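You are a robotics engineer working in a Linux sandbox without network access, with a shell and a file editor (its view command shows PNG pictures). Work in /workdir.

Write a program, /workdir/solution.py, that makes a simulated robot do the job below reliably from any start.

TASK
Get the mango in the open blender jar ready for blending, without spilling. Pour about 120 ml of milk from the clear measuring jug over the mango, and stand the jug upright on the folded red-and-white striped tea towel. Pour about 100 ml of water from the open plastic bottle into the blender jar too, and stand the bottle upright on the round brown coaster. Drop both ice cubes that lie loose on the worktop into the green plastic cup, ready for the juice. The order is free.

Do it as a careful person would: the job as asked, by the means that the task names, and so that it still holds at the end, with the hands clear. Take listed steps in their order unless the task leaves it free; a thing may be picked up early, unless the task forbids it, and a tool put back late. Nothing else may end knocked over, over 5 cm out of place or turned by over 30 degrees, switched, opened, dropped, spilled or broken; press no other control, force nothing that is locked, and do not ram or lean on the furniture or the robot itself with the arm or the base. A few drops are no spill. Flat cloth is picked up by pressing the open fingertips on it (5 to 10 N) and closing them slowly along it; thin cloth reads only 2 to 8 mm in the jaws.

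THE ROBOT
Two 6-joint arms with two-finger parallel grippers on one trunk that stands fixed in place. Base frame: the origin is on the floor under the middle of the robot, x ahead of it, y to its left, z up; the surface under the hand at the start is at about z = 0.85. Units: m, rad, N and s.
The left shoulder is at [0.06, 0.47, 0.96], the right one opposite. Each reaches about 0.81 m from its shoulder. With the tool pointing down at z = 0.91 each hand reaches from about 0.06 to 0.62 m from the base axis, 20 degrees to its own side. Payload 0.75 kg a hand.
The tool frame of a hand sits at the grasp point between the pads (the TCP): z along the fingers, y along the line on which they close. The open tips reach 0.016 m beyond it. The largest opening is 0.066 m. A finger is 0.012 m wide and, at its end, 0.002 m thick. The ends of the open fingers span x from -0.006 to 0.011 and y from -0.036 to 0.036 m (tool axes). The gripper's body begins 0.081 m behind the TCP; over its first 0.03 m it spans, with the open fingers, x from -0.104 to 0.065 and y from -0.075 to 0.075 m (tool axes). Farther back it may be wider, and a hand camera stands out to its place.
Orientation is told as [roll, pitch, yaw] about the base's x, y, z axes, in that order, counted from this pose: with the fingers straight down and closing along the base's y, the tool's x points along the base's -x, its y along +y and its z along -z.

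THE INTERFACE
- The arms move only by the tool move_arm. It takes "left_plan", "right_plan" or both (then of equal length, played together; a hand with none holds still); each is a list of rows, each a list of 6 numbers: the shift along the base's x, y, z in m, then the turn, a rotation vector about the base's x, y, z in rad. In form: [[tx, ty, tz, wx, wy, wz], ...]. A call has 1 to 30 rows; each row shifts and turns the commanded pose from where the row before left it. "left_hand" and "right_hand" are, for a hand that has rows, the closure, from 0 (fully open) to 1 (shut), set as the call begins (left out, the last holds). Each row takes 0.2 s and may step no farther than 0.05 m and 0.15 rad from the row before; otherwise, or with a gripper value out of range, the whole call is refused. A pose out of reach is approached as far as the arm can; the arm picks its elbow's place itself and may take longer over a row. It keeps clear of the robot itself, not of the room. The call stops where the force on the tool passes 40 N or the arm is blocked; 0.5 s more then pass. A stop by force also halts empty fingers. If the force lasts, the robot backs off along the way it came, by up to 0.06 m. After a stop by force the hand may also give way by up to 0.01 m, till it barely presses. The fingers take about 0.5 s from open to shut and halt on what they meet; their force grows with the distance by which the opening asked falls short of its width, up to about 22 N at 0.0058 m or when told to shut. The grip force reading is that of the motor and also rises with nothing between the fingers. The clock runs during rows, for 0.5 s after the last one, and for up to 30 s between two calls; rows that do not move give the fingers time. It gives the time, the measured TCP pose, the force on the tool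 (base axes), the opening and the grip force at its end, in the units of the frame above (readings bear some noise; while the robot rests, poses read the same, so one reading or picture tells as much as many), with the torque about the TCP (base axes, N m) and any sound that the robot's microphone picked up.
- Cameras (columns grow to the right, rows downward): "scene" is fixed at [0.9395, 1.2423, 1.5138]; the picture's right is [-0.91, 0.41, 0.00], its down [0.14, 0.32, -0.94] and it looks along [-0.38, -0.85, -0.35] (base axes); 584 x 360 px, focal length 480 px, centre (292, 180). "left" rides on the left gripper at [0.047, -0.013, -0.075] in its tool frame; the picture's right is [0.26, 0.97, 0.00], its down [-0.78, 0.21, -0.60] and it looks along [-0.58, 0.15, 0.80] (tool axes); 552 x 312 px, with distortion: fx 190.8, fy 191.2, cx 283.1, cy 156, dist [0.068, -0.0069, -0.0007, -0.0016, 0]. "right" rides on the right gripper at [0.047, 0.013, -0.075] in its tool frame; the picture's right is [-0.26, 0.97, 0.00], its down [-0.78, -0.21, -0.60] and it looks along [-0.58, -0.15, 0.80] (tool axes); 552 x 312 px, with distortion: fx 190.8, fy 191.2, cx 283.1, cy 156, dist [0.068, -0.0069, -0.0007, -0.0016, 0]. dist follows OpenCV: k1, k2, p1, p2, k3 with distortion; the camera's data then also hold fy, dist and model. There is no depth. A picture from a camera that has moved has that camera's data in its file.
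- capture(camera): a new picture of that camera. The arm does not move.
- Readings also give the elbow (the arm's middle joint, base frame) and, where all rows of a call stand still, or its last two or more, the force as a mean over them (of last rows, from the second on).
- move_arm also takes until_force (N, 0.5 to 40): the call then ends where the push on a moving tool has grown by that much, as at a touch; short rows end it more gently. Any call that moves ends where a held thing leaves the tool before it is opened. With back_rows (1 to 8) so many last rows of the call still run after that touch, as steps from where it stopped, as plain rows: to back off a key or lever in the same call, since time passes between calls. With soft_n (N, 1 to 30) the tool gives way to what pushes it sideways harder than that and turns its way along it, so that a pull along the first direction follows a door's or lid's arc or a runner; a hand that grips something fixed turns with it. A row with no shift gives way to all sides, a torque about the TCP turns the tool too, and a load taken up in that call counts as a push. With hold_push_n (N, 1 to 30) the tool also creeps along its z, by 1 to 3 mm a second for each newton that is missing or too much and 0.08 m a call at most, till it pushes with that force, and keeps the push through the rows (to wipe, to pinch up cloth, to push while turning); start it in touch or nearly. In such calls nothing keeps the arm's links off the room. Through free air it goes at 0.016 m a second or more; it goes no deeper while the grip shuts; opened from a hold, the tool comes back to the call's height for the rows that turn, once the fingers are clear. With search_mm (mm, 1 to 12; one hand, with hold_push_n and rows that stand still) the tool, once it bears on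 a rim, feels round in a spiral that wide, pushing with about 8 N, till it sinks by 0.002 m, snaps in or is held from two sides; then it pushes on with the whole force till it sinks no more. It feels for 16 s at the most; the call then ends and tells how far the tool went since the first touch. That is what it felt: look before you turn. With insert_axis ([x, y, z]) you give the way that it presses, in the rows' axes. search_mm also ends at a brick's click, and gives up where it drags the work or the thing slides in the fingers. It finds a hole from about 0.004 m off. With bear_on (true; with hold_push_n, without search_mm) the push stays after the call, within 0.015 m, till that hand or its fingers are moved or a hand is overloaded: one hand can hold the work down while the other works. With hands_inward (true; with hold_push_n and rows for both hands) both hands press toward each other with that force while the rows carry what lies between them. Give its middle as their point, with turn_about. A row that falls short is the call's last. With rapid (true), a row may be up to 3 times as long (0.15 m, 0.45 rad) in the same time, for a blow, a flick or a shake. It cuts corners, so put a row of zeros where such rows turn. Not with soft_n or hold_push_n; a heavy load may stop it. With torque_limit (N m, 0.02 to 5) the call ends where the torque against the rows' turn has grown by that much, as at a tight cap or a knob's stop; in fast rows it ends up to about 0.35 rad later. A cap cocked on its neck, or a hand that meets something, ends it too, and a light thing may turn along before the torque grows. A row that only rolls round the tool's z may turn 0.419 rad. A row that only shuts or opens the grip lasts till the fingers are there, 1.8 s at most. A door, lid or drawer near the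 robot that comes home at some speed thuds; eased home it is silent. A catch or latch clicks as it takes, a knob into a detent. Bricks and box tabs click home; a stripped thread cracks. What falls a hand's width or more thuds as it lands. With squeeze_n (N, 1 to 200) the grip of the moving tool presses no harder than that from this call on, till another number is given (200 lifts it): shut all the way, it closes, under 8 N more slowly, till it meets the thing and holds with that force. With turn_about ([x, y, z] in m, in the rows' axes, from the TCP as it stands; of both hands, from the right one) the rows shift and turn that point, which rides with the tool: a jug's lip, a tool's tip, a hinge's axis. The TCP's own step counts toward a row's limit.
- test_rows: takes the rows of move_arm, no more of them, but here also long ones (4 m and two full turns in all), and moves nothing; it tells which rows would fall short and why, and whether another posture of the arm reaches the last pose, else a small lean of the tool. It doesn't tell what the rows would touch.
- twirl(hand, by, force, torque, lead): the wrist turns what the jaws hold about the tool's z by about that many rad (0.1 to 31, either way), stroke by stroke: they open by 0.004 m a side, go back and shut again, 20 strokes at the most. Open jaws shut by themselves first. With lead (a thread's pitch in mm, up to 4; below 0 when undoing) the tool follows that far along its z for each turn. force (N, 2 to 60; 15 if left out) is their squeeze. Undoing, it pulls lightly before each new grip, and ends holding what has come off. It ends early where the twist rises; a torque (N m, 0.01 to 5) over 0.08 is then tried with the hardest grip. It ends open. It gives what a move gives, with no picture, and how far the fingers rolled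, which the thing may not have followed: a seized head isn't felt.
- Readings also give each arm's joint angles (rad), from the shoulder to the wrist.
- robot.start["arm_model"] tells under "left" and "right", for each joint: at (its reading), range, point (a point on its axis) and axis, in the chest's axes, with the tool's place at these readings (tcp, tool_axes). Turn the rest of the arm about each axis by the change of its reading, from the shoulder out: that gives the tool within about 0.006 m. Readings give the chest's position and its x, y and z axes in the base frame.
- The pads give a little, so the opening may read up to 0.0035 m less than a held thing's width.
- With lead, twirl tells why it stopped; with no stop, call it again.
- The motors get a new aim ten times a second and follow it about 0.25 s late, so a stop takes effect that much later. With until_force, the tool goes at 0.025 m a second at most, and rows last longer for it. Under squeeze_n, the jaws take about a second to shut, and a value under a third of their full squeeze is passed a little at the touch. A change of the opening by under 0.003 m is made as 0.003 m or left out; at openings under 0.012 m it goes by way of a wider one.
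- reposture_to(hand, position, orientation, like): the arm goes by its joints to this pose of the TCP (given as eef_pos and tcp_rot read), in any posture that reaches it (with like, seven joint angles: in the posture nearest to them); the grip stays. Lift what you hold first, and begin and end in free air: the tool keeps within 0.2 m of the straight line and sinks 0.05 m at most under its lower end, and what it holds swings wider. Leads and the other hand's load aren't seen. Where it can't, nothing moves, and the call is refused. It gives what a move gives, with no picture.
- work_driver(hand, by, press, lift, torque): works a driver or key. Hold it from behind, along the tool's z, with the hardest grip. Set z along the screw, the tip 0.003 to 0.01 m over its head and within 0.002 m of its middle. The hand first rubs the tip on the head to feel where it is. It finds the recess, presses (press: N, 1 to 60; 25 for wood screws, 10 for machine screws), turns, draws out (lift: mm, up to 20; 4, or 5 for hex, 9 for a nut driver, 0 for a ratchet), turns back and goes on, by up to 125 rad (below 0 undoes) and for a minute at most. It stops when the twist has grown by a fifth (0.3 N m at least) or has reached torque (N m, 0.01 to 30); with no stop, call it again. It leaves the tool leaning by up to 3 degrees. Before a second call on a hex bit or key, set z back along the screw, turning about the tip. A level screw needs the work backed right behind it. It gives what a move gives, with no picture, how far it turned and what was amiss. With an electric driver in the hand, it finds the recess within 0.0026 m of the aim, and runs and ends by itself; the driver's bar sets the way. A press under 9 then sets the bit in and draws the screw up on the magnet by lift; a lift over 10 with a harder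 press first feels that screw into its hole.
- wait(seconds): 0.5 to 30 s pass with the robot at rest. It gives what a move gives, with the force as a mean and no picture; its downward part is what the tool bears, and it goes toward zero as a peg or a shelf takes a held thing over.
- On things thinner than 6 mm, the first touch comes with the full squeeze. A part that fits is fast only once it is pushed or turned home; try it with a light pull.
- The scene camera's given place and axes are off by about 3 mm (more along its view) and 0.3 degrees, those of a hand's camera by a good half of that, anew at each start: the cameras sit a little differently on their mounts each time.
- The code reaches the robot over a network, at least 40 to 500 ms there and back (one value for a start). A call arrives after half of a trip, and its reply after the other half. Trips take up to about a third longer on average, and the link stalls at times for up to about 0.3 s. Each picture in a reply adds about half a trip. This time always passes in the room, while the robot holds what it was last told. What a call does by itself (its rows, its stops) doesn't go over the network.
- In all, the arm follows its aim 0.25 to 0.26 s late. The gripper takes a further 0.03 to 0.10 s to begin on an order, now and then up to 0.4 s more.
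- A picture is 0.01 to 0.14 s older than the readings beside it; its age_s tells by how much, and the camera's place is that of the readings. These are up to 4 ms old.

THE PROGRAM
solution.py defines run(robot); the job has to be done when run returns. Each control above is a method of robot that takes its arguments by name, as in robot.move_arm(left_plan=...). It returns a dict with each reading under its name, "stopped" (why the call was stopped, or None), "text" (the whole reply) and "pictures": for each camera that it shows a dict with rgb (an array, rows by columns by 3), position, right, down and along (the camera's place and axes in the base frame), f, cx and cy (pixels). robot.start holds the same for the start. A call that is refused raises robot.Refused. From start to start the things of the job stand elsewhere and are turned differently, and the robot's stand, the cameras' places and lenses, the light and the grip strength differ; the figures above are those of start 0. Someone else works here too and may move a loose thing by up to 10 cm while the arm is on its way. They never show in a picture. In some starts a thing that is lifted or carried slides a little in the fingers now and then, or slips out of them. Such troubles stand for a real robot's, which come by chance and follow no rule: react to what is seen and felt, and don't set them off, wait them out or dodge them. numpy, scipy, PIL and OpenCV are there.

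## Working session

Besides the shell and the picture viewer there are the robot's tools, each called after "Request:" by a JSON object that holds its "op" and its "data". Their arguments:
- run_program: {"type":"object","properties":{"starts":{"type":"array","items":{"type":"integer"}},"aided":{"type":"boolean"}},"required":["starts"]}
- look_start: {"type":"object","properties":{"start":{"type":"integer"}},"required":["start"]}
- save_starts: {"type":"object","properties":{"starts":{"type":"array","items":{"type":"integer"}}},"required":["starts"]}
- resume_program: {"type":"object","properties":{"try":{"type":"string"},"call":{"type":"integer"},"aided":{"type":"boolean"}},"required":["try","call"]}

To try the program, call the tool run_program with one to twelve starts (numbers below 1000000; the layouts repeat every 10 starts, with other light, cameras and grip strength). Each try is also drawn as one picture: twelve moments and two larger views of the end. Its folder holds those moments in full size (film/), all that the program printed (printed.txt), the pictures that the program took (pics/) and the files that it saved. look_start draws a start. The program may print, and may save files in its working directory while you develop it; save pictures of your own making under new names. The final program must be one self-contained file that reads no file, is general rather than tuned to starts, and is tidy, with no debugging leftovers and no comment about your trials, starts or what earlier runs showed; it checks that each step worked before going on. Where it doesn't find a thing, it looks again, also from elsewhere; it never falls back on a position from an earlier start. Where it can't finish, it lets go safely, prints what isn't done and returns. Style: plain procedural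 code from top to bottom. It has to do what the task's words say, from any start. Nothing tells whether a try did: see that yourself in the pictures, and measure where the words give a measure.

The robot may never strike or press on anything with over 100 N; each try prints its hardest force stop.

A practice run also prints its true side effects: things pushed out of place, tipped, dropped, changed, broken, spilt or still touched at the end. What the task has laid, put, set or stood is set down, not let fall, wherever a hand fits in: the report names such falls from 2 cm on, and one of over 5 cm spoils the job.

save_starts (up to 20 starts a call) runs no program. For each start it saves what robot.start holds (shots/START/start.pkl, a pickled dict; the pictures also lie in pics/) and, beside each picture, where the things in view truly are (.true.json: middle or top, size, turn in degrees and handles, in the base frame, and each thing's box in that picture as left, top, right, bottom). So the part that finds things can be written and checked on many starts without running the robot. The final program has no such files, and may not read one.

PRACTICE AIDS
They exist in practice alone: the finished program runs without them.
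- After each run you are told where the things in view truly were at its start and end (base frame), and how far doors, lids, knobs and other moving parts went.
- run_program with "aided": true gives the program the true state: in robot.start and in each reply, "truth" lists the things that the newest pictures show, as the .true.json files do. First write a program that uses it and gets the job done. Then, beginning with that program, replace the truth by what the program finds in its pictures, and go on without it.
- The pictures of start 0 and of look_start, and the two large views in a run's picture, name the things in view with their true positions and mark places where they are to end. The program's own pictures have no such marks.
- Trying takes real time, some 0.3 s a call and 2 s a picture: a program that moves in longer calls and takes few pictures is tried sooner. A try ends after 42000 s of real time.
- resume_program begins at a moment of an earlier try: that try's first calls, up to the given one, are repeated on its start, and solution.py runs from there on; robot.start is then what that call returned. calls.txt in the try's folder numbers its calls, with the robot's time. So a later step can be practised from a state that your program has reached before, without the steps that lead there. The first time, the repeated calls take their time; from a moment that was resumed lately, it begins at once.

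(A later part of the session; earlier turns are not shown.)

View /tmp/s64_0.png

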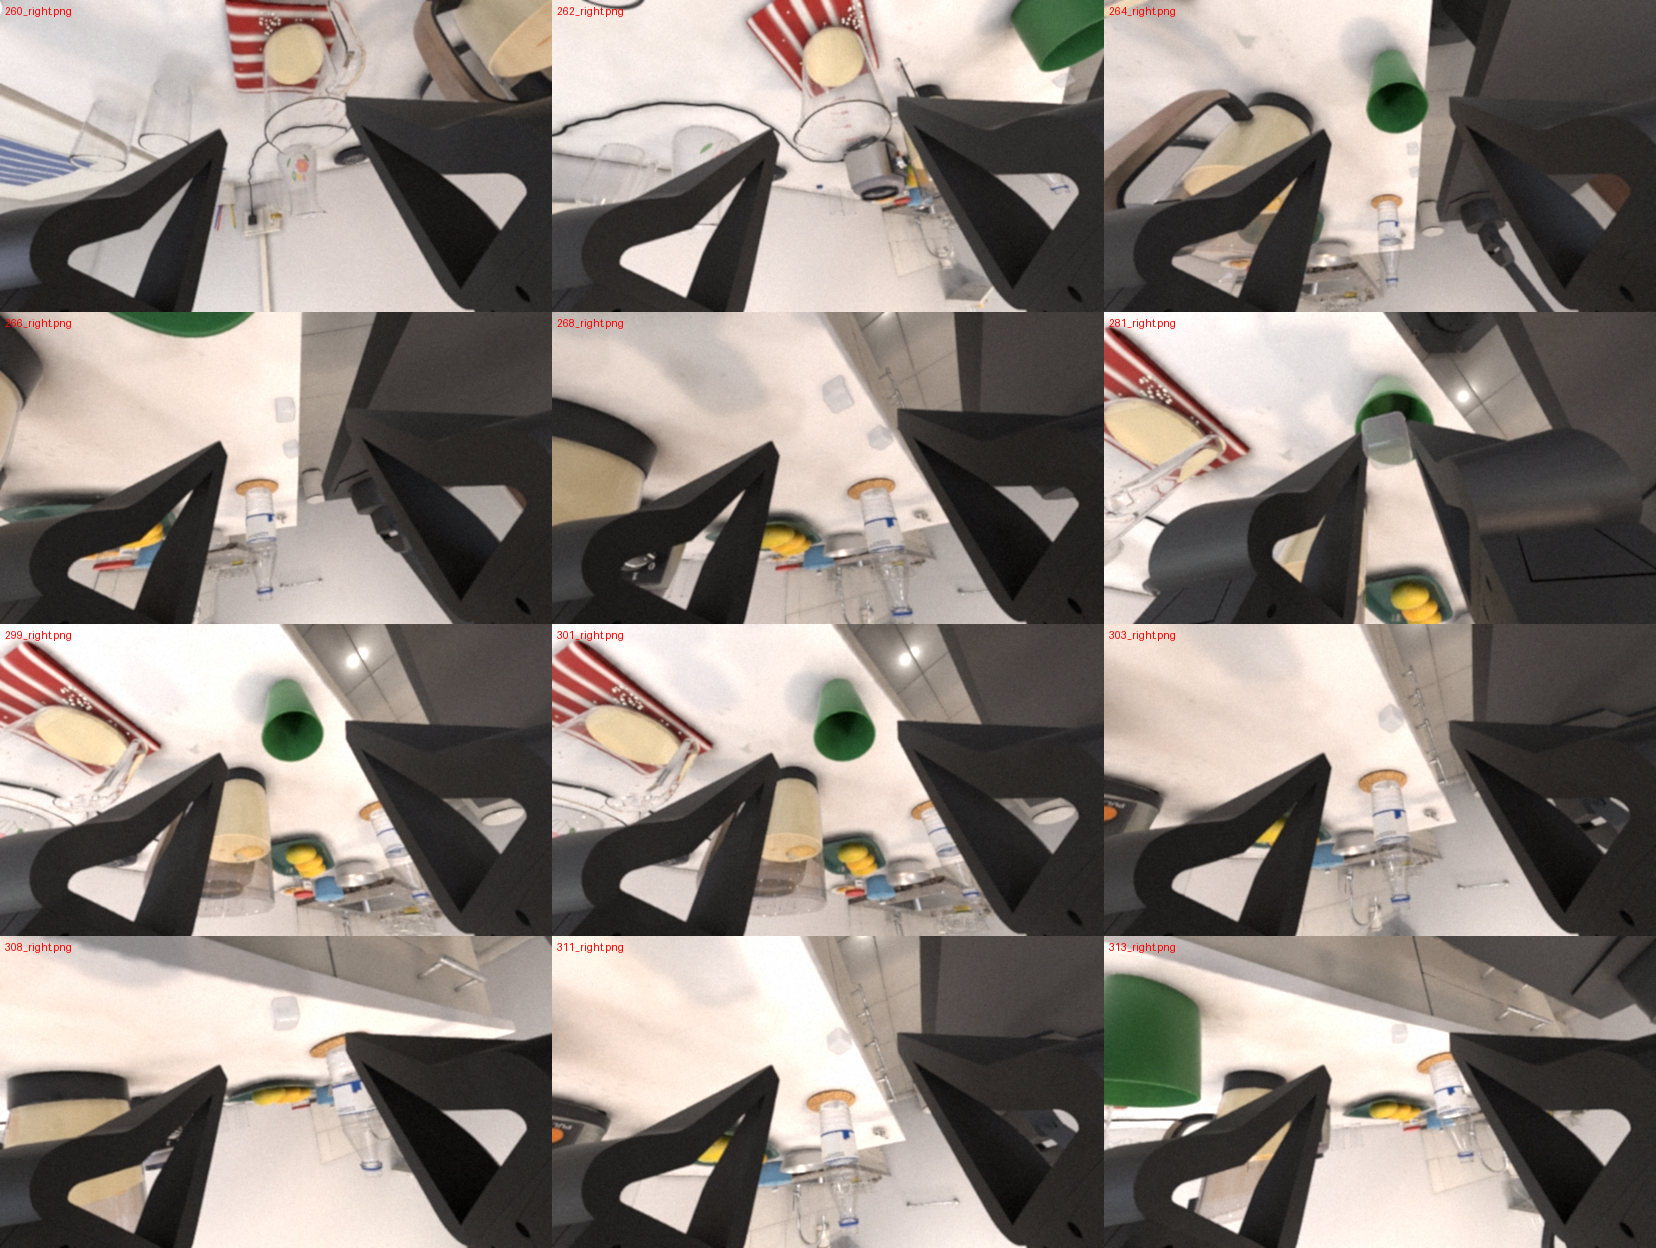

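View /tmp/s64_1.png

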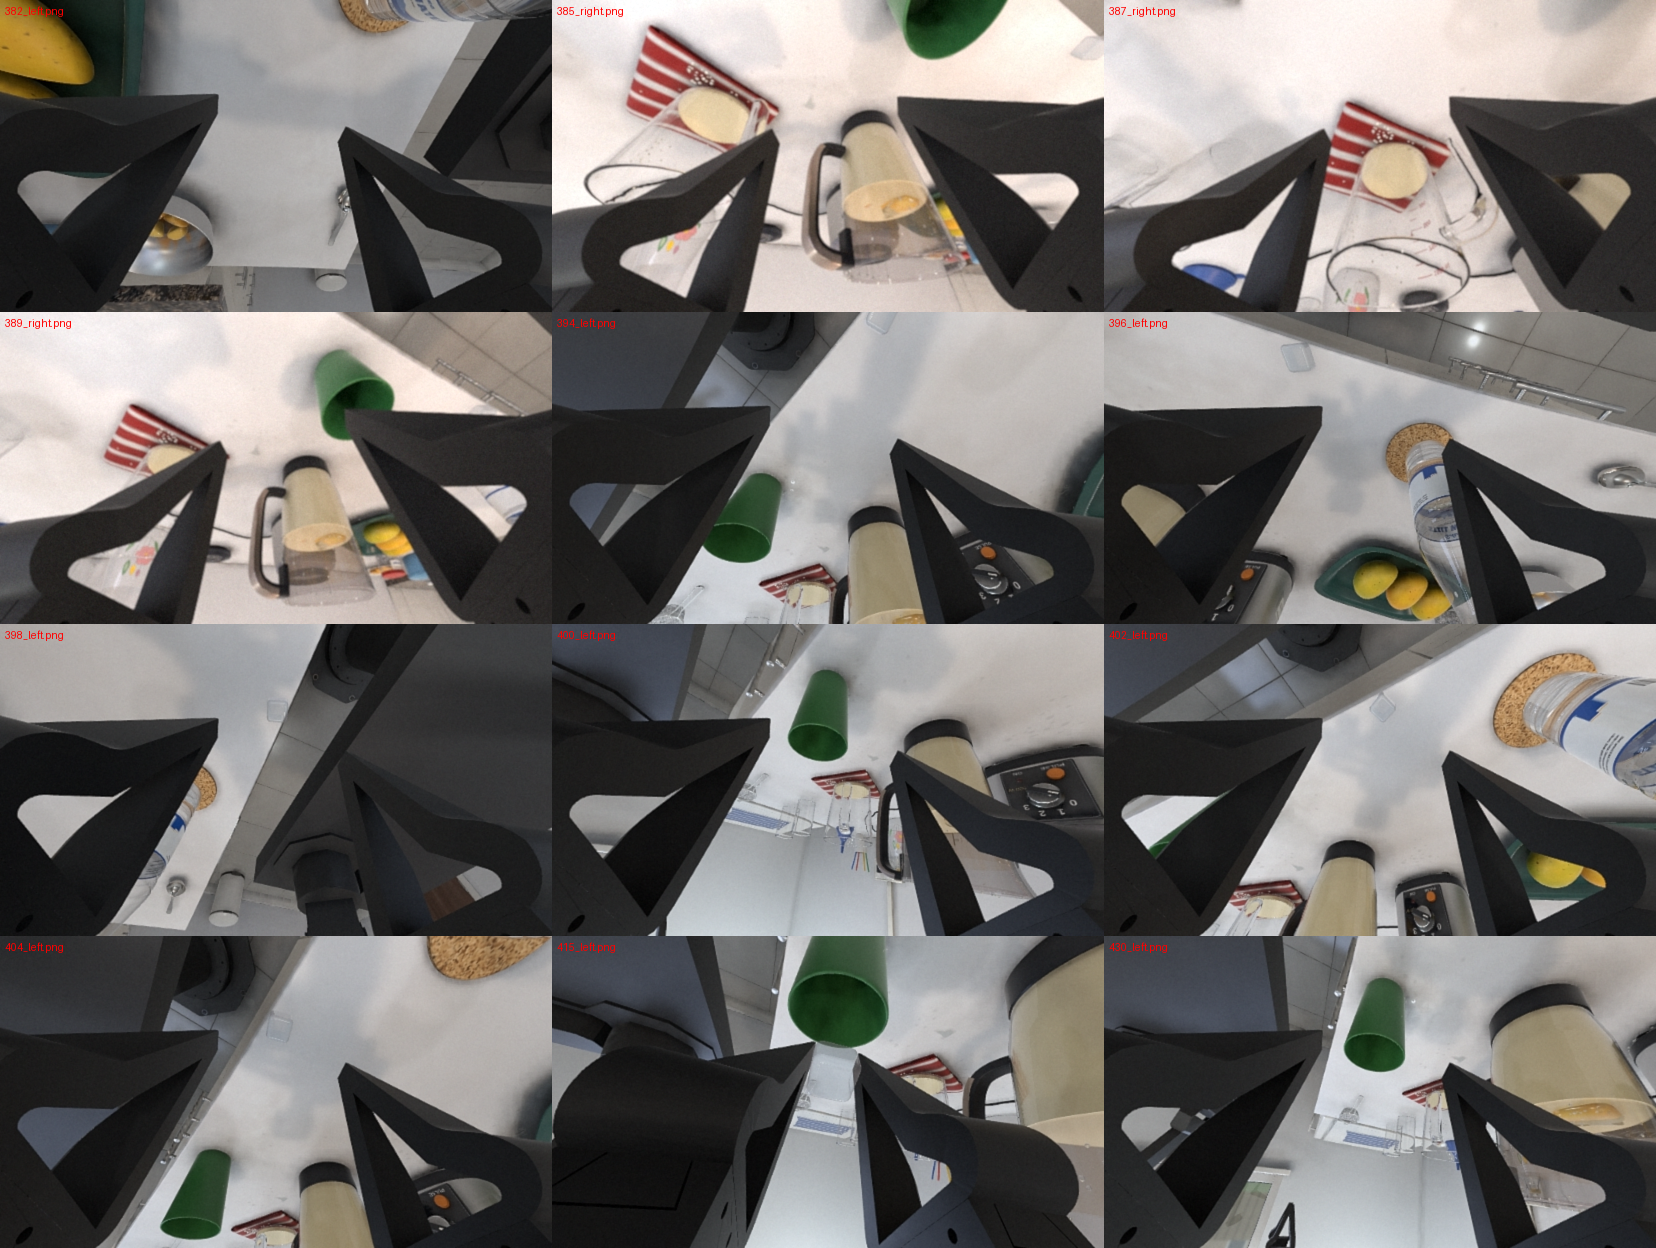

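```bash
cd /workdir; cat runs/039_start64/pics/303_right.json; echo; sed -n '298,312p' runs/039_start64/calls.txt | cut -c1-260; cat dev/lib.py; cat dev/src/10_base.py
```

```text
{"position": [0.2537, 0.022, 1.0254], "right": [-0.9115, 0.3848, 0.1449], "down": [0.3009, 0.3838, 0.873], "along": [0.2804, 0.8394, -0.4656], "f": 190.8, "cx": 283.1, "cy": 156.0, "fy": 191.2, "dist": [0.068, -0.0069, -0.0007, -0.0016, 0], "model": "radial", "age_s": 0.113}
298 406.3 s reposture_to
299 406.3 s capture
300 409.0 s reposture_to
301 409.1 s capture
302 411.0 s reposture_to
303 411.1 s capture
304 412.1 s reposture_to
305 412.2 s capture
306 413.9 s reposture_to
307 415.1 s reposture_to
308 415.2 s capture
309 417.5 s reposture_to
310 419.2 s reposture_to
311 419.3 s capture
312 421.1 s reposture_to
import glob,pickle,sys,time
sys.path.insert(0,"/workdir/dev")
for f in sorted(glob.glob('/workdir/dev/src/*.py')): exec(compile(open(f).read(),f,'exec'))
from tools_sheet import sheet
np.set_printoptions(suppress=True,linewidth=200,precision=4)
def load_survey(path):
    D=pickle.load(open(path,'rb'))
    for h in arms: arms[h].clear(); set_up_arm(D['start'],h)
    views=[];T={}
    for l in D['log']:
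        arms[l['h']]['q']=read_joints(l['r'],l['h']);views.append(make_view(l['pic'],l['h']))
        for t in l['truth'] or []: T[(t['name'],tuple(t['centre']))]=t
    return D,views,list(T.values())
def truth(T,n): return [t for t in T if t['name']==n]
def ortho(v,o,a,b,ra,rb,mm=4,grid=10):
    s=np.arange(ra[0],ra[1],1/mm);t=np.arange(rb[1],rb[0],-1/mm)
    P=np.array(o)+s[None,:,None]*.001*np.array(a)+t[:,None,None]*.001*np.array(b)
    u=project(v,P).astype(np.float32);im=cv2.remap(v['rgb'],u[...,0],u[...,1],cv2.INTER_CUBIC).copy()
    if grid:
      for x in range(-300,300,grid):
        for y in range(-300,300,grid):
            if ra[0]<=x<ra[1] and rb[0]<y<=rb[1]:
                c=(int((x-ra[0])*mm),int((rb[1]-y)*mm));cv2.circle(im,c,2 if x%50==0 and y%50==0 else 1,(255,0,255),-1)
                if x==(ra[0]//grid+1)*grid and y%20==0: cv2.putText(im,str(y),c,0,.4,(200,0,0))
                if y==(rb[0]//grid+1)*grid and x%20==0: cv2.putText(im,str(x),c,0,.4,(200,0,0))
    return im
def unwrap(v,c,rad,zs,angs):
    """rows: heights zs (top first), columns: angles from the direction toward the camera"""
    a0=np.arctan2(*(v['t']-c)[[1,0]]);A=a0+np.radians(angs)[None];Z=np.asarray(zs)[:,None];r=rad(Z)
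    P=np.stack([c[0]+r*np.cos(A),c[1]+r*np.sin(A),c[2]+Z+0*A],-1)
    u=project(v,P).astype(np.float32);return cv2.remap(v['rgb'],u[...,0],u[...,1],cv2.INTER_CUBIC)
def load_run(path):
    D=pickle.load(open(path+'/log.pkl','rb'));arms.update(D['arms']);keep_out[:]=D['keep_out']
    V={r['n']:r for r in D['rec'] if 'view' in r}
    return D,V
def draw(view,kind=None,at=None,heading=0,zoom=2):
    im=cv2.resize(view['rgb'],None,fx=zoom,fy=zoom,interpolation=cv2.INTER_CUBIC)
    if kind:
        for c,body,top in LOOKS[kind]:
            P,_=outline(view['t'],at+body@rot_z(heading).T)
            for p,u in zip(P,project(view,P)):
                cv2.circle(im,tuple(int(x) for x in (u+.5)*zoom),1,(255,0,255) if p[2]<at[2]+top else (0,255,255),-1)
    return im
def save(ims,path,cols=2):
    h,w=ims[0].shape[:2];ims=[cv2.resize(i,(w,h)) for i in ims]+[np.zeros_like(ims[0])]*(-len(ims)%cols)
    cv2.imwrite(path,np.vstack([np.hstack(ims[k:k+cols]) for k in range(0,len(ims),cols)])[...,::-1])
_N={'jug': 'measuring jug', 'jar': 'blender jar', 'towel': 'folded tea towel', 'bottle': 'water bottle', 'coaster': 'coaster', 'cup': 'plastic cup', 'ice': 'ice cube'}
def feet(T,k):
    out=[]
    for t in T or []:
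        if t['name']==_N[k]:
            a=np.radians(t['yaw']);at=np.array([*t['centre'][:2],t['foot_top_z'][0]])
            if k=='jug': a+=np.pi;at=at+.0145*level(a)
            if k=='jar': at=at-.026*level(a)
            out.append((at,a))
    return out

def at_height(view, pixels, z):
    rays = undistort(view, pixels) @ view["R"].T
    return view["t"] + rays * ((z - view["t"][2]) / np.minimum(rays[:, 2], -1e-3))[:, None]
"""Pours water and milk over the mango in the blender jar, stands each vessel on its mat and puts the ice in the cup.

Both hands first take pictures from all sides, which give the arms' errors and the places of the things. Each thing
is looked at again just before it is used. While one hand pours, the other one reads the level in the jar.
"""
from contextlib import suppress
from itertools import count, islice, product

import cv2
import numpy as np
from scipy import ndimage
from scipy.linalg import block_diag
from scipy.optimize import least_squares
from scipy.sparse.csgraph import dijkstra
from scipy.spatial.distance import cdist
from scipy.spatial.transform import Rotation

TABLE = 0.85
UP = np.array([0.0, 0.0, 1.0])
SIDE = {"left": -1, "right": 1}
OTHER = {"left": "right", "right": "left"}
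OPEN = 0.066
HAND_DOWN = np.diag([-1.0, 1.0, -1.0])
JOINT_LOW = np.array([-3.05, -1.81, 0.035, -3.05, -1.83, -3.05])
JOINT_HIGH = np.array([3.05, 1.22, 3.10, 3.05, 2.19, 3.05])
WRIST_TO_TCP = 0.1997
# By how much friction and weight leave each joint short of its aim when it lifts the arm.
LIFTING_LAG = np.array([0, 0.026, 0.011, 0, 0, 0])

# What is known of each arm: its opening, its load, its joints, its camera's mount and their errors.
arms = {"left": {}, "right": {}}
# Where the things of the job stand: the middle of the foot and the heading of each.
things = {}
# Boxes over the parts of the worktop that the job doesn't use, each as its lowest and its highest corner.
keep_out = []

# Outlines as rows of height and radius.
JAR = np.array([[0, 0.049], [0.035, 0.050], [0.105, 0.056], [0.226, 0.0615]])
JUG = np.array([[0, 0.050], [0.145, 0.0595]])
BOTTLE = np.array([[0, 0.031], [0.135, 0.032], [0.165, 0.024], [0.19, 0.0135], [0.213, 0.0135]])
CUP = np.array([[0, 0.027], [0.1, 0.036]])
HEIGHT = {"coaster": 0.006, "towel": 0.015, "cup": 0.1, "jar": 0.226, "jug": 0.145, "bottle": 0.213, "ice": 0.023}
FOOT = {"coaster": 0.05, "towel": 0.08, "cup": 0.03, "jar": 0.05, "jug": 0.05, "bottle": 0.032, "ice": 0.012}
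# For what is picked up: the opening on the way in, the squeeze, and the least and greatest width of a good hold.
HOLDS = {"bottle": (OPEN, 200, 0.044, 0.064), "jug": (0.038, 200, 0.004, 0.014), "ice": (0.046, 11, 0.019, 0.034)}


class Trouble(Exception):
    """A step that did not work."""


def kind_of(name):
    return name.split()[0]


def cubes():
    return [name for name in things if kind_of(name) == "ice"]


def held():
    return [arm["load"]["name"] for arm in arms.values() if arm["load"]]


# ---------------------------------------------------------------- geometry and kinematics

def rot_y(a):
    c, s = np.cos(a), np.sin(a)
    return np.array([[c, 0, s], [0, 1.0, 0], [-s, 0, c]])


def rot_z(a):
    c, s = np.cos(a), np.sin(a)
    return np.array([[c, -s, 0], [s, c, 0], [0, 0, 1.0]])


def turn(vector):
    return cv2.Rodrigues(np.asarray(vector, float))[0]


def turn_vector(R):
    return Rotation.from_matrix(R).as_rotvec()


def from_rpy(rpy):
    return Rotation.from_euler("xyz", rpy).as_matrix() @ HAND_DOWN


def to_rpy(R):
    return Rotation.from_matrix(R @ HAND_DOWN.T).as_euler("xyz")


def level(heading):
    return np.array([np.cos(heading), np.sin(heading), 0.0])


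def heading_of(v):
    return np.arctan2(v[1], v[0])


def tool_axes(heading, pitch):
    """The tool's axes when it points this way, this far below the level, and closes on a level line."""
    return rot_z(heading) @ rot_y(pitch + np.pi / 2)


def unit(v):
    return v / np.linalg.norm(v, axis=-1, keepdims=True)


def wrap(a):
    return (a + np.pi) % (2 * np.pi) - np.pi


def ring(radius, height, n=12):
    a = np.linspace(0, 2 * np.pi, n, endpoint=False)
    return np.c_[radius * np.cos(a), radius * np.sin(a), np.full(n, height)]


def shoulder(hand):
    return np.array([0.06, -0.47 * SIDE[hand], 0.96])


def nearer_hand(at):
    return min(arms, key=lambda hand: np.linalg.norm(at - shoulder(hand)))


def forward(hand, q):
    """The TCP's position and axes, and the places of the elbow and the wrist."""
    s = SIDE[hand]
    waist = rot_z(s * q[0])
    elbow = shoulder(hand) + waist @ rot_y(q[1]) @ [0.06, 0, 0.3]
    forearm = waist @ rot_y(q[1] + q[2])
    wrist = elbow + 0.3 * forearm[:, 2]
    R = forearm @ rot_z(s * q[3]) @ rot_y(q[4]) @ rot_z(s * q[5])
    return wrist + WRIST_TO_TCP * R[:, 2], R, elbow, wrist


def solutions(hand, p, R):
    """The joints that put the TCP at this pose: one set for each bend of the wrist, or none if it is too far."""
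    s = SIDE[hand]
    d = p - WRIST_TO_TCP * R[:, 2] - shoulder(hand)
    upper, crank = np.hypot(0.06, 0.3), np.arctan2(0.06, 0.3)
    cosine = (d @ d - upper ** 2 - 0.09) / (0.6 * upper)
    if abs(cosine) > 1:
        return []
    bend = np.arccos(cosine)
    q0 = np.arctan2(d[1], d[0])
    q1 = np.arctan2(np.hypot(d[0], d[1]), d[2]) - np.arctan2(0.3 * np.sin(bend), upper + 0.3 * cosine) - crank
    M = (rot_z(q0) @ rot_y(q1 + bend + crank)).T @ R
    return [np.array([s * q0, q1, bend + crank, s * np.arctan2(g * M[1, 2], g * M[0, 2]),
                      g * np.arccos(np.clip(M[2, 2], -1, 1)), s * np.arctan2(g * M[2, 1], -g * M[2, 0])])
            for g in (1, -1)]


def inverse(hand, p, R, near):
    return min(solutions(hand, p, R), key=lambda q: np.abs(q - near).sum(), default=None)


def read_joints(reply, hand):
    return np.delete(reply[hand + "_joint angles"], 2)


# ---------------------------------------------------------------- cameras

def make_view(picture, hand=None):
    """A picture with its lens and its place. A hand's view also keeps the joint readings."""
    R = Rotation.from_matrix(np.array([picture[k] for k in ("right", "down", "along")]).T).as_matrix()
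    view = {"rgb": np.asarray(picture["rgb"]), "R": R, "t": np.array(picture["position"], float), "hand": hand,
            "K": np.array([[picture["f"], 0, picture["cx"]], [0, picture.get("fy", picture["f"]), picture["cy"]],
                           [0, 0, 1]]) - [[0, 0, 0.5], [0, 0, 0.5], [0, 0, 0]],
            "dist": np.array(picture.get("dist", np.zeros(5)), float)}
    if hand and "mount" in arms[hand]:
        offset, axes = arms[hand]["mount"]
        view["q"] = inverse(hand, view["t"] - R @ axes.T @ offset, R @ axes.T, arms[hand]["q"])
        view["R"], view["t"] = camera_pose(hand, view["q"], arms[hand]["error"])
    return view


def camera_pose(hand, q, error):
    """Where a hand's camera truly is; error holds six joint offsets and the mount's shift and turn."""
    p, R = forward(hand, q + error[:6])[:2]
    offset, axes = arms[hand]["mount"]
    return R @ turn(error[9:]) @ axes, p + R @ (offset + error[6:9])


def project(view, points):
    """Pixels of points; those beside or behind the camera land far outside the picture."""
    x, y, z = np.tensordot(np.float32(view["R"].T), np.float32(points - view["t"]), (1, -1))
    ahead = z > 0.46 * np.hypot(x, y)
    x, y = np.array([x, y]) / np.where(ahead, z, 1)
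    k1, k2, p1, p2, k3 = view["dist"].tolist()
    (fx, _, cx), (_, fy, cy), _ = view["K"].tolist()
    r2 = x * x + y * y
    gain = 1 + r2 * (k1 + r2 * (k2 + r2 * k3)) + 2 * (p1 * y + p2 * x)
    pixels = np.stack([fx * (x * gain + p2 * r2) + cx, fy * (y * gain + p1 * r2) + cy], -1)
    return np.where(ahead[..., None], pixels, -1000)


def undistort(view, pixels):
    pixels = np.asarray(pixels, float).reshape(-1, 1, 2)
    flat = cv2.undistortPointsIter(pixels, view["K"], view["dist"], None, None, (3, 30, 1e-8)).reshape(-1, 2)
    return np.c_[flat, np.ones(len(flat))]


def set_up_arm(start, hand):
    p, R = np.array(start[hand + "_eef_pos"]), from_rpy(start[hand + "_tcp_rot"])
    view = make_view(start["pictures"][hand])
    q = read_joints(start, hand)
    arms[hand].update(q=q, home=q, width=OPEN, load=None, error=np.zeros(12),
                      mount=(R.T @ (view["t"] - p), R.T @ view["R"]))
```

```bash
cd /workdir && cat dev/src/20_calib.py dev/src/60_options.py; cat dev/mk.sh; cat dev/devlog.py; ls dev
```

```text
# ---------------------------------------------------------------- finding the arms' errors

ERROR_SPREAD = np.tile(np.r_[np.radians([3, 1, 1, 4, 3, 3]), [0.0015] * 3, np.radians([0.2] * 3)], 2)


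def finger_mask(views):
    """The pixels that the open fingers cover: dark in nearly all views of one hand."""
    grey = np.array([v["rgb"].mean(2) for v in views])
    grey /= np.percentile(grey, 85, axis=(1, 2), keepdims=True)
    dark = cv2.morphologyEx((np.percentile(grey, 70, axis=0) < 0.55).astype(np.uint8), cv2.MORPH_OPEN, np.ones((3, 3)))
    patches = ndimage.label(dark)[0]
    return (dark > 0) & (np.bincount(patches.ravel())[patches] > 5000)


def features(view):
    free = ~ndimage.binary_dilation(arms[view["hand"]]["fingers"], iterations=6)
    sift = cv2.SIFT_create(contrastThreshold=0.012, edgeThreshold=8, enable_precise_upscale=True)
    keys, codes = sift.detectAndCompute(cv2.cvtColor(view["rgb"], cv2.COLOR_RGB2GRAY), free.astype(np.uint8))
    small = np.array([k.size < 12 for k in keys])
    codes = codes[small]
    return undistort(view, np.array([k.pt for k in keys])[small]), np.sqrt(codes / codes.sum(1, keepdims=True))


def match_features(found):
    """Rows of view, view, feature, feature for mutual and distinct best matches."""
    rows = []
    for a in range(len(found)):
        for b in range(a):
            alike = found[a][1] @ found[b][1].T
            i, j = np.arange(len(alike)), alike.argmax(1)
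            second, best = np.sqrt(np.maximum(2 - 2 * np.sort(alike, 1)[:, -2:].T, 0))
            good = (alike.argmax(0)[j] == i) & (best < 0.8 * second)
            rows += [(a, b, m, n) for m, n in zip(i[good], j[good])]
    return np.array(rows)


def camera_poses(views, errors):
    poses = [camera_pose(v["hand"], v["q"], errors[:12] if v["hand"] == "left" else errors[12:]) for v in views]
    return np.array([R for R, _ in poses]), np.array([t for _, t in poses])


def ray_gaps(R, t, a, b, ray_a, ray_b):
    """By what angle matched rays miss each other."""
    u, v = unit(np.einsum("nij,nj->ni", R[a], ray_a)), unit(np.einsum("nij,nj->ni", R[b], ray_b))
    nu, nv = np.cross(t[b] - t[a], u), np.cross(t[b] - t[a], v)
    return (nu * v).sum(1) / np.sqrt((nu ** 2).sum(1) + (nv ** 2).sum(1) + 1e-12)


def make_tracks(found, matches, R, t, tolerance):
    """Chains matches into points in space; gives the points and rows of view, point, x, y."""
    groups = {}
    for a, b, i, j in matches:
        joined = groups.get((a, i), {(a, i)}) | groups.get((b, j), {(b, j)})
        groups.update(dict.fromkeys(joined, joined))
    points, seen = [], []
    for group in {id(g): sorted(g) for g in groups.values()}.values():
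        cams = np.array([a for a, _ in group])
        rays = np.array([found[a][0][i] for a, i in group])
        d = unit(np.einsum("nij,nj->ni", R[cams], rays))
        weight = np.ones(len(d))
        for _ in range(4):
            across = (np.eye(3) - d[:, :, None] * d[:, None]) * weight[:, None, None]
            point = np.linalg.solve(across.sum(0) + 1e-9 * np.eye(3), np.einsum("nij,nj->i", across, t[cams]))
            miss = np.linalg.norm(unit(point - t[cams]) - d, axis=1)
            weight = 1 / (1 + (miss / tolerance) ** 2)
        good = miss < tolerance
        if len(set(cams[good])) >= 2 and good.mean() > 0.6 and 0.1 < np.linalg.norm(point - t[cams[0]]) < 2.5:
            seen += [(a, len(points), ray[0], ray[1]) for a, ray in zip(cams[good], rays[good])]
            points.append(point)
    return np.array(points), np.array(seen)


def adjust_bundle(views, errors, points, seen, heights):
    """Refines the arms' errors together with the points; heights is NaN for a point at no known height."""
    cams, ids = seen[:, 0].astype(int), seen[:, 1].astype(int)
    n, known = len(views), np.isfinite(heights)
    play = np.zeros((n, 6))
    play_spread = np.tile([0.0004] * 3 + [0.001] * 3, n)
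    prior = np.diag(np.r_[ERROR_SPREAD, play_spread] ** -2.0)
    for _ in range(12):
        R, t = camera_poses(views, errors)
        moved = [camera_poses(views, errors + step) for step in 1e-5 * np.eye(24)]
        effect = np.array([np.c_[t2 - t, turn_vector(R2 @ R.transpose(0, 2, 1))].ravel() / 1e-5 for R2, t2 in moved])
        effect = np.c_[effect.T, np.eye(6 * n)]
        R, t = Rotation.from_rotvec(play[:, 3:]).as_matrix() @ R, t + play[:, :3]
        arm = points[ids] - t[cams]
        c = np.einsum("nji,nj->ni", R[cams], arm)
        miss = c[:, :2] / c[:, 2:] - seen[:, 2:]
        weight = 1 / (0.003 ** 2 + (miss ** 2).sum(1))
        lens = np.zeros((len(c), 2, 3))
        lens[:, 0, 0] = lens[:, 1, 1] = 1 / c[:, 2]
        lens[:, :, 2] = -c[:, :2] / c[:, 2:] ** 2
        by_point = lens @ R[cams].transpose(0, 2, 1)
        by_camera = np.concatenate([-by_point, np.cross(by_point, arm[:, None])], 2)
        both = np.concatenate([by_camera, by_point, miss[:, :, None]], 2)
        products = weight[:, None, None] * both.transpose(0, 2, 1) @ both
        of_camera, of_point = np.zeros((n, 10, 10)), np.zeros((len(points), 10, 10))
        mixed = np.zeros((n, len(points), 6, 3))
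        np.add.at(of_camera, cams, products)
        np.add.at(of_point, ids, products)
        np.add.at(mixed, (cams, ids), products[:, :6, 6:9])
        above = points[known, 2] - heights[known]
        pull = 1 / (0.003 ** 2 + above ** 2)
        of_point[known, 8, 8] += pull
        of_point[known, 8, 9] += pull * above
        spread = np.linalg.inv(of_point[:, 6:9, 6:9] + np.eye(3))
        reduced = np.einsum("apij,pjk->aipk", mixed, spread).reshape(6 * n, -1)
        mixed = mixed.transpose(0, 2, 1, 3).reshape(6 * n, -1)
        normal = block_diag(*of_camera[:, :6, :6]) - reduced @ mixed.T
        slope = of_camera[:, :6, 9].ravel() - reduced @ of_point[:, 6:9, 9].ravel()
        step = -np.linalg.solve(effect.T @ normal @ effect + prior,
                                effect.T @ slope + prior @ np.r_[errors, play.ravel()])
        errors, play = errors + step[:24], play + step[24:].reshape(n, 6)
        point_slope = of_point[:, 6:9, 9] + (mixed.T @ effect @ step).reshape(-1, 3)
        points = points - np.einsum("pij,pj->pi", spread, point_slope)
    return errors


def calibrate(views):
    """Finds both arms' errors from features that their views share, and corrects the views' places."""
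    for hand in arms:
        arms[hand]["fingers"] = finger_mask([v for v in views if v["hand"] == hand])
    found = [features(v) for v in views]
    matches = match_features(found)
    pairs = (matches[:, 0], matches[:, 1], np.array([found[a][0][i] for a, _, i, _ in matches]),
             np.array([found[b][0][j] for _, b, _, j in matches]))
    errors = np.zeros(24)
    for scale in (0.04, 0.015, 0.005):
        errors = least_squares(lambda e: np.r_[ray_gaps(*camera_poses(views, e), *pairs) / scale, e / ERROR_SPREAD],
                               errors, loss="cauchy", x_scale=ERROR_SPREAD, max_nfev=10).x
    for tolerance in (0.012, 0.006):
        R, t = camera_poses(views, errors)
        points, seen = make_tracks(found, matches[np.abs(ray_gaps(R, t, *pairs)) < tolerance], R, t, tolerance)
        errors = adjust_bundle(views, errors, points, seen, known_heights(views, points, seen))
    arms["left"]["error"], arms["right"]["error"] = errors[:12], errors[12:]
    for view in views:
        view["R"], view["t"] = camera_pose(view["hand"], view["q"], arms[view["hand"]]["error"])


# ---------------------------------------------------------------- ways to grasp, pour, watch and set down

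HANDLE_RADIUS = 0.0965
ROUND = np.radians(np.arange(0, 360, 10))


def skin_of(name):
    """Points on a thing's surface, in its own axes."""
    if name == "jug":  # It sags in the fingers and may slide down to its handle's hook, so it gets more room below.
        rings = [ring(np.interp(z, *JUG.T), z, 16) for z in np.linspace(-0.02, 0.145, 7)]
        return np.vstack(rings + [[[0.07, 0, 0.145], [-0.103, 0, 0.135], [-0.103, 0, 0.03]]])
    if name == "bottle":
        return np.vstack([ring(np.interp(z, *BOTTLE.T), z, 8) for z in (0.035, 0.07, 0.1, *BOTTLE[:, 0])])
    return np.vstack([ring(0.016, z, 6) for z in (0, 0.023)])


def set_load(hand, name, foot, axes):
    """Notes how a thing with this foot and these axes sits in the hand."""
    p, R = tool_pose(hand)
    skin = (foot - p + skin_of(name) @ axes.T) @ R
    arms[hand]["load"] = {"name": name, "liquid": name in ("jug", "bottle"), "width": arms[hand]["width"],
                          "foot": R.T @ (foot - p), "axes": R.T @ axes, "skin": np.c_[skin, np.zeros(len(skin))],
                          "slid": False}


def holding_pose(load, foot, axes):
    """The tool's pose that gives the held thing this foot and these axes."""
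    R = axes @ load["axes"].T
    return foot - R @ load["foot"], R


def grasp_options(name):
    """Ways to bring the open fingers round a thing."""
    at, own = things[name]["at"], things[name]["heading"]
    options = []
    if name == "bottle":  # The jaws barely span it, so they slide down over its shoulder.
        for heading, pitch in product(ROUND, (15, 20, 25)):
            R, p = tool_axes(heading, np.radians(pitch)), at + 0.078 * UP + 0.019 * level(heading)
            peek = p + 0.12 * UP - 0.1 * level(heading), tool_axes(heading, np.radians(48))
            options.append({"cost": 0.02 * abs(pitch - 20), "poses": [peek, (p + 0.11 * UP, R), (p, R)]})
    elif name == "jug":  # One finger goes inside the handle's hook, so that the jug can't swing.
        for side, pitch in product((-1, 1), (15, 20, 25, 30)):
            R, p = tool_axes(own + side * np.pi / 2, np.radians(pitch)), at + 0.097 * UP - HANDLE_RADIUS * level(own)
            for back in (0.075, 0.05):
                options.append({"cost": 0.02 * abs(pitch - 20) + 10 * (0.075 - back),
                                "poses": [(p - back * R[:, 2], R), (p, R)]})
    else:
        balls = hand_balls(None, HOLDS["ice"][0])
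        for heading, pitch, lean in product(ROUND, range(42, 127, 12), (-0.25, 0, 0.25)):
            R = turn(lean * level(heading)) @ tool_axes(heading, np.radians(pitch))
            p = at - 0.007 * R[:, 2] * [1, 1, 0] + (0.005 + (balls[:, 3] - balls[:, :3] @ R[2]).max()) * UP
            poses = [(p - 0.075 * R[:, 2] + 0.012 * R[:, 0] + 0.025 * UP, R), (p - 0.045 * R[:, 2], R), (p, R)]
            askew = abs(wrap(4 * (heading - own))) / 4
            options.append({"cost": 0.01 * abs(86 - pitch) + 2 * askew + 3 * abs(lean), "poses": poses})
    return options


def pouring_pose(load, heading, twist, tilt):
    """The vessel tipped toward this heading, its lip just clear of the jar; it is over the jar from 45 degrees on."""
    # The jug's lip hangs low, as the jug sags in the fingers and may slide down till its handle's hook stops it.
    lip = [0.07, 0, 0.125] if load["name"] == "jug" else 0.012 * level(-twist) + 0.213 * UP
    axes = turn(tilt * level(heading + np.pi / 2)) @ rot_z(heading + twist)
    over = ramp(np.degrees(tilt), 10, 45)
    p, R = holding_pose(load, (0.065 * over - 0.08) * level(heading) - axes @ lip, axes)
    balls = hand_balls(load, load["width"])
    c, radius = p + balls[:, :3] @ R.T, balls[:, 3]
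    beside = np.maximum(np.linalg.norm(c[:, :2], axis=1) - radius - 0.075, 0) * 1.5 * over
    return things["jar"]["at"] + p + (JAR[-1, 0] + 0.024 + (radius - c[:, 2] - beside).max()) * UP, R


def pouring_options(load):
    """Ways to tip the held vessel over the jar."""
    if load["name"] == "jug":
        twists = [(t, 0.002 * t * t) for t in (-20, -10, 0, 10, 20)]
    else:
        across = np.degrees(heading_of(load["axes"][1]))
        twists = [(half - across + t, 0.0005 * t * t) for half in (0, 180) for t in (-15, 0, 15)]
    tilts = np.radians([10, 28, 45, 60, 75, 92])
    return [{"cost": cost, "heading": heading, "twist": np.radians(twist),
             "poses": [pouring_pose(load, heading, np.radians(twist), tilt) for tilt in tilts]}
            for heading, (twist, cost) in product(ROUND, twists)]


def viewing_pose(hand, target, heading, dip, distance, above=0.3):
    """The tool's pose in which its camera looks down on the target, and sees it by this angle above the tool's axis."""
    eye, R = target - distance * tool_axes(heading, dip)[:, 2], tool_axes(heading, dip + above)
    return eye - R @ (arms[hand]["mount"][0] * [1, 0, 1]), R


def viewing_options(hand, kind, at, room, earlier):
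    """Poses from which this hand's camera has a free view of a thing, unlike the earlier views."""
    options, nearest = [], 0.22 + 0.4 * HEIGHT[kind] + 0.5 * FOOT[kind]
    best_dip = 45 if kind in ("bottle", "jar") else 70
    for heading, dip, farther in product(ROUND[::2], (25, 35, 45, 60, 75), (0, 0.07, 0.16, 0.26)):
        p, R = viewing_pose(hand, at + HEIGHT[kind] / 2 * UP, heading, np.radians(dip), nearest + farther)
        eye = p + R @ arms[hand]["mount"][0]
        hidden = np.mean([is_hidden(eye, [point], room) for point in at + ring(FOOT[kind], 0.005, 6)])
        alike = sum(max(0.15 - np.linalg.norm(eye - view["t"]), 0) for view in earlier)
        if hidden < 0.4:
            options.append({"cost": 0.012 * abs(dip - best_dip) + 4 * farther + 4 * hidden + 15 * alike,
                            "poses": [(p, R)]})
    return options


def watching_options(hand, room):
    """Poses from which this hand's camera has a free view of the level in the jar."""
    at, options = things["jar"]["at"], []
    for heading, dip, distance in product(ROUND, (8, 16, 24), (0.2, 0.25)):
        p, R = viewing_pose(hand, at + 0.125 * UP, heading, np.radians(dip), distance, 0.55)
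        wall = [at + z * UP - 0.066 * level(heading + a) for z in (0.085, 0.15) for a in (-0.5, 0, 0.5)]
        eye = p + R @ arms[hand]["mount"][0]
        if not is_hidden(eye, wall, room):
            foot_hidden = is_hidden(eye, [at + 0.02 * UP - 0.066 * level(heading)], room)
            options.append({"cost": 0.03 * dip + 6 * distance + foot_hidden, "poses": [(p, R)]})
    return options


def standing_options(load, foot):
    """Ways to lower the held thing onto this place and to draw the hand away."""
    options = []
    for heading in ROUND:
        p, R = holding_pose(load, foot, rot_z(heading))
        if load["name"] == "bottle":
            away = [p + 0.12 * UP, p + 0.13 * UP - 0.09 * level(heading_of(R[:, 2]))]
        else:
            away = [p - 0.07 * R[:, 2]]
        options.append({"cost": 0, "foot": foot, "poses": [(point, R) for point in [p + 0.07 * UP, p] + away]})
    return options


def dropping_options(load):
    """Ways to bring the held cube into the cup's mouth, with the fingers still clear of the rim."""
    cube, options = load["foot"] + 0.012 * load["axes"][:, 2], []
    for heading, pitch in product(ROUND[::2], (90, 78, 66, 56)):
        R = tool_axes(heading, np.radians(pitch))
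        p = things["cup"]["at"] + (CUP[-1, 0] + 0.003) * UP - R @ cube
        poses = [(p + 0.08 * UP + 0.035 * R[:, 0], R), (p + 0.04 * UP, R), (p, R)]
        options.append({"cost": 0.012 * (90 - pitch), "poses": poses})
    return options


#!/bin/bash
# mk.sh [extra.py] : dev program = src parts + logging ; mk.sh final : the parts alone
cd /workdir/dev
python3 -c "
import glob
open('../solution.py','w').write('\n\n\n'.join(open(f).read().strip('\n') for f in sorted(glob.glob('src/*.py')))+'\n')"
if [ "$1" != final ]; then cat $1 devlog.py >> ../solution.py; fi
python3 -m py_compile ../solution.py


# ================================================================ DEV LOGGING
import pickle as _pk, copy as _cp, traceback as _tb, time as _tm
_REC, _TXT, _ST = [], [], {"n": 0, "t": 0, "truth": [], "known": {}}
_NAMES = {'jug': 'measuring jug', 'jar': 'blender jar', 'towel': 'folded tea towel', 'bottle': 'water bottle', 'coaster': 'coaster', 'cup': 'plastic cup', 'ice': 'ice cube'}
def _say(*a): _TXT.append("%3d %6.1f " % (_ST["n"], _ST["t"]) + " ".join(str(x) for x in a))
def _foot(t, k):
    a = np.radians(t['yaw']); at = np.array([*t['centre'][:2], t['foot_top_z'][0]])
    if k == 'jug': a += np.pi; at = at + .0145 * level(a)
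    if k == 'jar': at = at - .026 * level(a)
    return at, a
def _err(name, at=None, heading=None):
    k = kind_of(name); T = [_foot(t, k) for t in _ST["truth"] if t['name'] == _NAMES[k]]
    if not T or (at is None and name not in things): return "[no truth]"
    if at is None: at, heading = things[name]["at"], things[name]["heading"]
    p, a = min(T, key=lambda t: np.linalg.norm(t[0][:2] - at[:2])); m = {"jug": 1, "ice": 4, "towel": 4}.get(k)
    return "[err %.0f %.0f%s]" % (*(at - p)[:2] * 1000, " %.0fdeg" % (np.degrees(wrap(m * (heading - a))) / m) if m else "")
class _Proxy:
    def __init__(s, r): s._r, s.start, s.Refused = r, r.start, r.Refused
    def __getattr__(s, name):
        def call(**k):
            _ST["n"] += 1
            try: r = getattr(s._r, name)(**k)
            except s.Refused as e:
                _say("REFUSED", name, str(e)[:150]); raise
            _ST["t"] = r.get("time_s", _ST["t"])
            if r.get("truth") is not None:
                _ST["truth"] = r["truth"]
                for t in r["truth"]:
                    if t['name'] == 'ice cube' and not any(kind_of(n) == 'ice' for n in held()):
                        K = _ST.setdefault("ice", [])
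                        if all(np.linalg.norm(np.subtract(c, t['centre'])) > .003 for c in K):
                            K.append(t['centre']); _say("TRUE ICE", t['centre'], t['yaw'])
                    if t['name'] in ('ice cube', 'mango piece', 'drinking glass', 'mango'): continue
                    old = _ST["known"].get(t['name']); _ST["known"][t['name']] = t
                    if old and not any(_NAMES[kind_of(n)] == t['name'] for n in held()) and np.linalg.norm(np.subtract(old['centre'], t['centre'])) > .004:
                        _say("TRUE MOVE", t['name'], old['centre'], old['yaw'], '->', t['centre'], t['yaw'], t['tilt'])
            if r.get("stopped"): _say("STOPPED", name, r["stopped"])
            for key in r:
                if "sound" in key or "hear" in key: _say("SOUND", r[key])
            _REC.append({"n": _ST["n"], "call": name, "args": k, "reply": {a: b for a, b in r.items() if a != "pictures"},
                         "load": {h: arms[h].get("load") and {a: _cp.deepcopy(b) for a, b in arms[h]["load"].items() if a != "skin"} for h in arms}})
            return r
        return call
def _wrap(name, after):
    f = globals()[name]
    def g(*a, **k):
        t0 = _tm.process_time()
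        try: r = f(*a, **k)
        except Trouble as e:
            _say("TROUBLE in", name, e); raise
        after(r, _tm.process_time() - t0, *a, **k); return r
    globals()[name] = g
def _looked(v, dt, robot, hand):
    v["n"] = _ST["n"]
    _REC[-1].update(view={a: b for a, b in v.items() if a not in ("colours",)}, things=_cp.deepcopy(things))
def _fitted(r, dt, views, kind, at): _ST.setdefault("fits", []).append("%.2f%s" % (r["score"], _err(kind, r["at"], r["heading"]) if kind != "jug" else _err(kind, r["at"], 0).split(" ")[0] + " " + " ".join(_err(kind, r["at"], 0).split(" ")[1:3]) + "]"))
def _fits(): return " ".join(_ST.pop("fits", []))
_wrap("look", _looked); _wrap("fit", _fitted)
_wrap("calibrate", lambda r, dt, v: _say("calibrated cpu %.1f" % dt, *[np.degrees(arms[h]["error"][:6]).round(1) for h in arms]))
_wrap("survey", lambda r, dt, robot: (_fits(), _say("surveyed cpu %.1f" % dt, *["\n      %s %s %.2f %s" % (n, t["at"][:2].round(3), t["score"], _serr(n)) for n, t in things.items()])))
def _serr(n):
    keep = _ST["truth"]; _ST["truth"] = [t for r in _REC for t in r["reply"].get("truth") or []]
    e = _err(n); _ST["truth"] = keep; return e
_wrap("is_in_place", lambda r, dt, v, n, *a, **k: _say("in place?", n, r, _fits()))
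_wrap("recognise", lambda r, dt, v, n, *a: _say("recognise", n, len(v), r, _err(n), "of", _fits()))
_wrap("spout_heading", lambda r, dt, v, at: _say("spout %.0f clear %.2f" % (np.degrees(r[0]), r[1])))
def _tilt():
    return [("%.1f" % np.degrees(np.arccos((tool_pose(h)[1] @ arms[h]["load"]["axes"])[2, 2])), [t["tilt"] for t in _ST["truth"] if t["name"] == _NAMES[kind_of(arms[h]["load"]["name"])]]) for h in arms if arms[h]["load"]]
_wrap("jar_level", lambda r, dt, v: _say("level %.1f" % (r * 1000), _tilt()))
_wrap("travel", lambda r, dt, robot, h, o, p: _say(h, "->", p, "cost %.2f" % r.get("cost", 0), r["path"][0].round(1), "cpu %.1f" % dt))
_wrap("grip", lambda r, dt, robot, h, w, **k: _say("grip", h, w, "->", r[h + "_grip_width"], r[h + "_grip_force"]))
_wrap("lower_to_touch", lambda r, dt, robot, h, pose: _say("touch", r, "%.1f mm above plan" % (1000 * (tool_pose(h)[0][2] - pose[0][2])), _tilt(), _trueslide()))
def _trueslide():
    for h in arms:
        L = arms[h]["load"]
        for t in _ST["truth"]:
            if L and t["name"] == _NAMES[kind_of(L["name"])]:
                p, R = tool_pose(h); A = R @ L["axes"]
                return ((t["centre"] - (p + R @ L["foot"] + 0.106 * A[:, 2])) @ A * 1000).round()
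def _labelled(r, dt, v, f, a):
    first = arms[v["hand"]]["load"].get("label"); _REC[-1].update(held=(f, a))
    _say("label match", first is not None and "%.2f" % cv2.matchTemplate(r, first, cv2.TM_CCOEFF_NORMED).max(), "true", _trueslide())
_wrap("label_print", _labelled)
_run = run
def run(robot):
    try: _run(_Proxy(robot))
    except Exception:
        _say(_tb.format_exc()); print(_tb.format_exc()[-600:])
    _say("end cpu %.0f" % _tm.process_time())
    open("log.txt", "w").write("\n".join(_TXT) + "\n")
    _pk.dump({"rec": _REC, "arms": arms, "things": things, "keep_out": keep_out}, open("log.pkl", "wb"))
anom.sh
ba.py
cache.py
cam.py
chk.py
devcal.py
devcal_extra.py
devlog.py
ed.py
fake.py
held_031.pkl
helddata.py
icedata.py
kin.py
layouts.pkl
lib.py
mk.sh
mkcal.py
p1.py
p2.py
p3.py
p4.py
p5.py
p6.py
probe_cal.py
probe_hold.py
probe_survey.py
probe_vol.py
probe_vol2.py
sfm.py
spoutdata.py
src
src_019
src_020
src_021
src_031
src_032
src_034
src_036
src_038
src_pre034
stress.py
survey_def.py
t1.py
t2.py
t3.py
t_cal.py
t_close.py
t_ice2.py
t_see.py
t_spout.py
t_survey.py
tools_sheet.py
vol_fit.py
vol_show.py
```

Request:
{"op": "save_starts", "data": {"starts": [50,51,52,53,54,55,56,57,58,59,60,61,62,63,64,65,66,67,68,69]}}

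```text
shots/50: start.pkl, pics/000_scene.true.json, pics/000_right.true.json, pics/000_left.true.json
shots/51: start.pkl, pics/000_scene.true.json, pics/000_right.true.json, pics/000_left.true.json
shots/52: start.pkl, pics/000_scene.true.json, pics/000_right.true.json, pics/000_left.true.json
shots/53: start.pkl, pics/000_scene.true.json, pics/000_right.true.json, pics/000_left.true.json
shots/54: start.pkl, pics/000_scene.true.json, pics/000_right.true.json, pics/000_left.true.json
shots/55: start.pkl, pics/000_scene.true.json, pics/000_right.true.json, pics/000_left.true.json
shots/56: start.pkl, pics/000_scene.true.json, pics/000_right.true.json, pics/000_left.true.json
shots/57: start.pkl, pics/000_scene.true.json, pics/000_right.true.json, pics/000_left.true.json
shots/58: start.pkl, pics/000_scene.true.json, pics/000_right.true.json, pics/000_left.true.json
shots/59: start.pkl, pics/000_scene.true.json, pics/000_right.true.json, pics/000_left.true.json
shots/60: start.pkl, pics/000_scene.true.json, pics/000_right.true.json, pics/000_left.true.json
shots/61: start.pkl, pics/000_scene.true.json, pics/000_right.true.json, pics/000_left.true.json
shots/62: start.pkl, pics/000_scene.true.json, pics/000_right.true.json, pics/000_left.true.json
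shots/63: start.pkl, pics/000_scene.true.json, pics/000_right.true.json, pics/000_left.true.json
shots/64: start.pkl, pics/000_scene.true.json, pics/000_right.true.json, pics/000_left.true.json
shots/65: start.pkl, pics/000_scene.true.json, pics/000_right.true.json, pics/000_left.true.json
shots/66: start.pkl, pics/000_scene.true.json, pics/000_right.true.json, pics/000_left.true.json
shots/67: start.pkl, pics/000_scene.true.json, pics/000_right.true.json, pics/000_left.true.json
shots/68: start.pkl, pics/000_scene.true.json, pics/000_right.true.json, pics/000_left.true.json
shots/69: start.pkl, pics/000_scene.true.json, pics/000_right.true.json, pics/000_left.true.json
```

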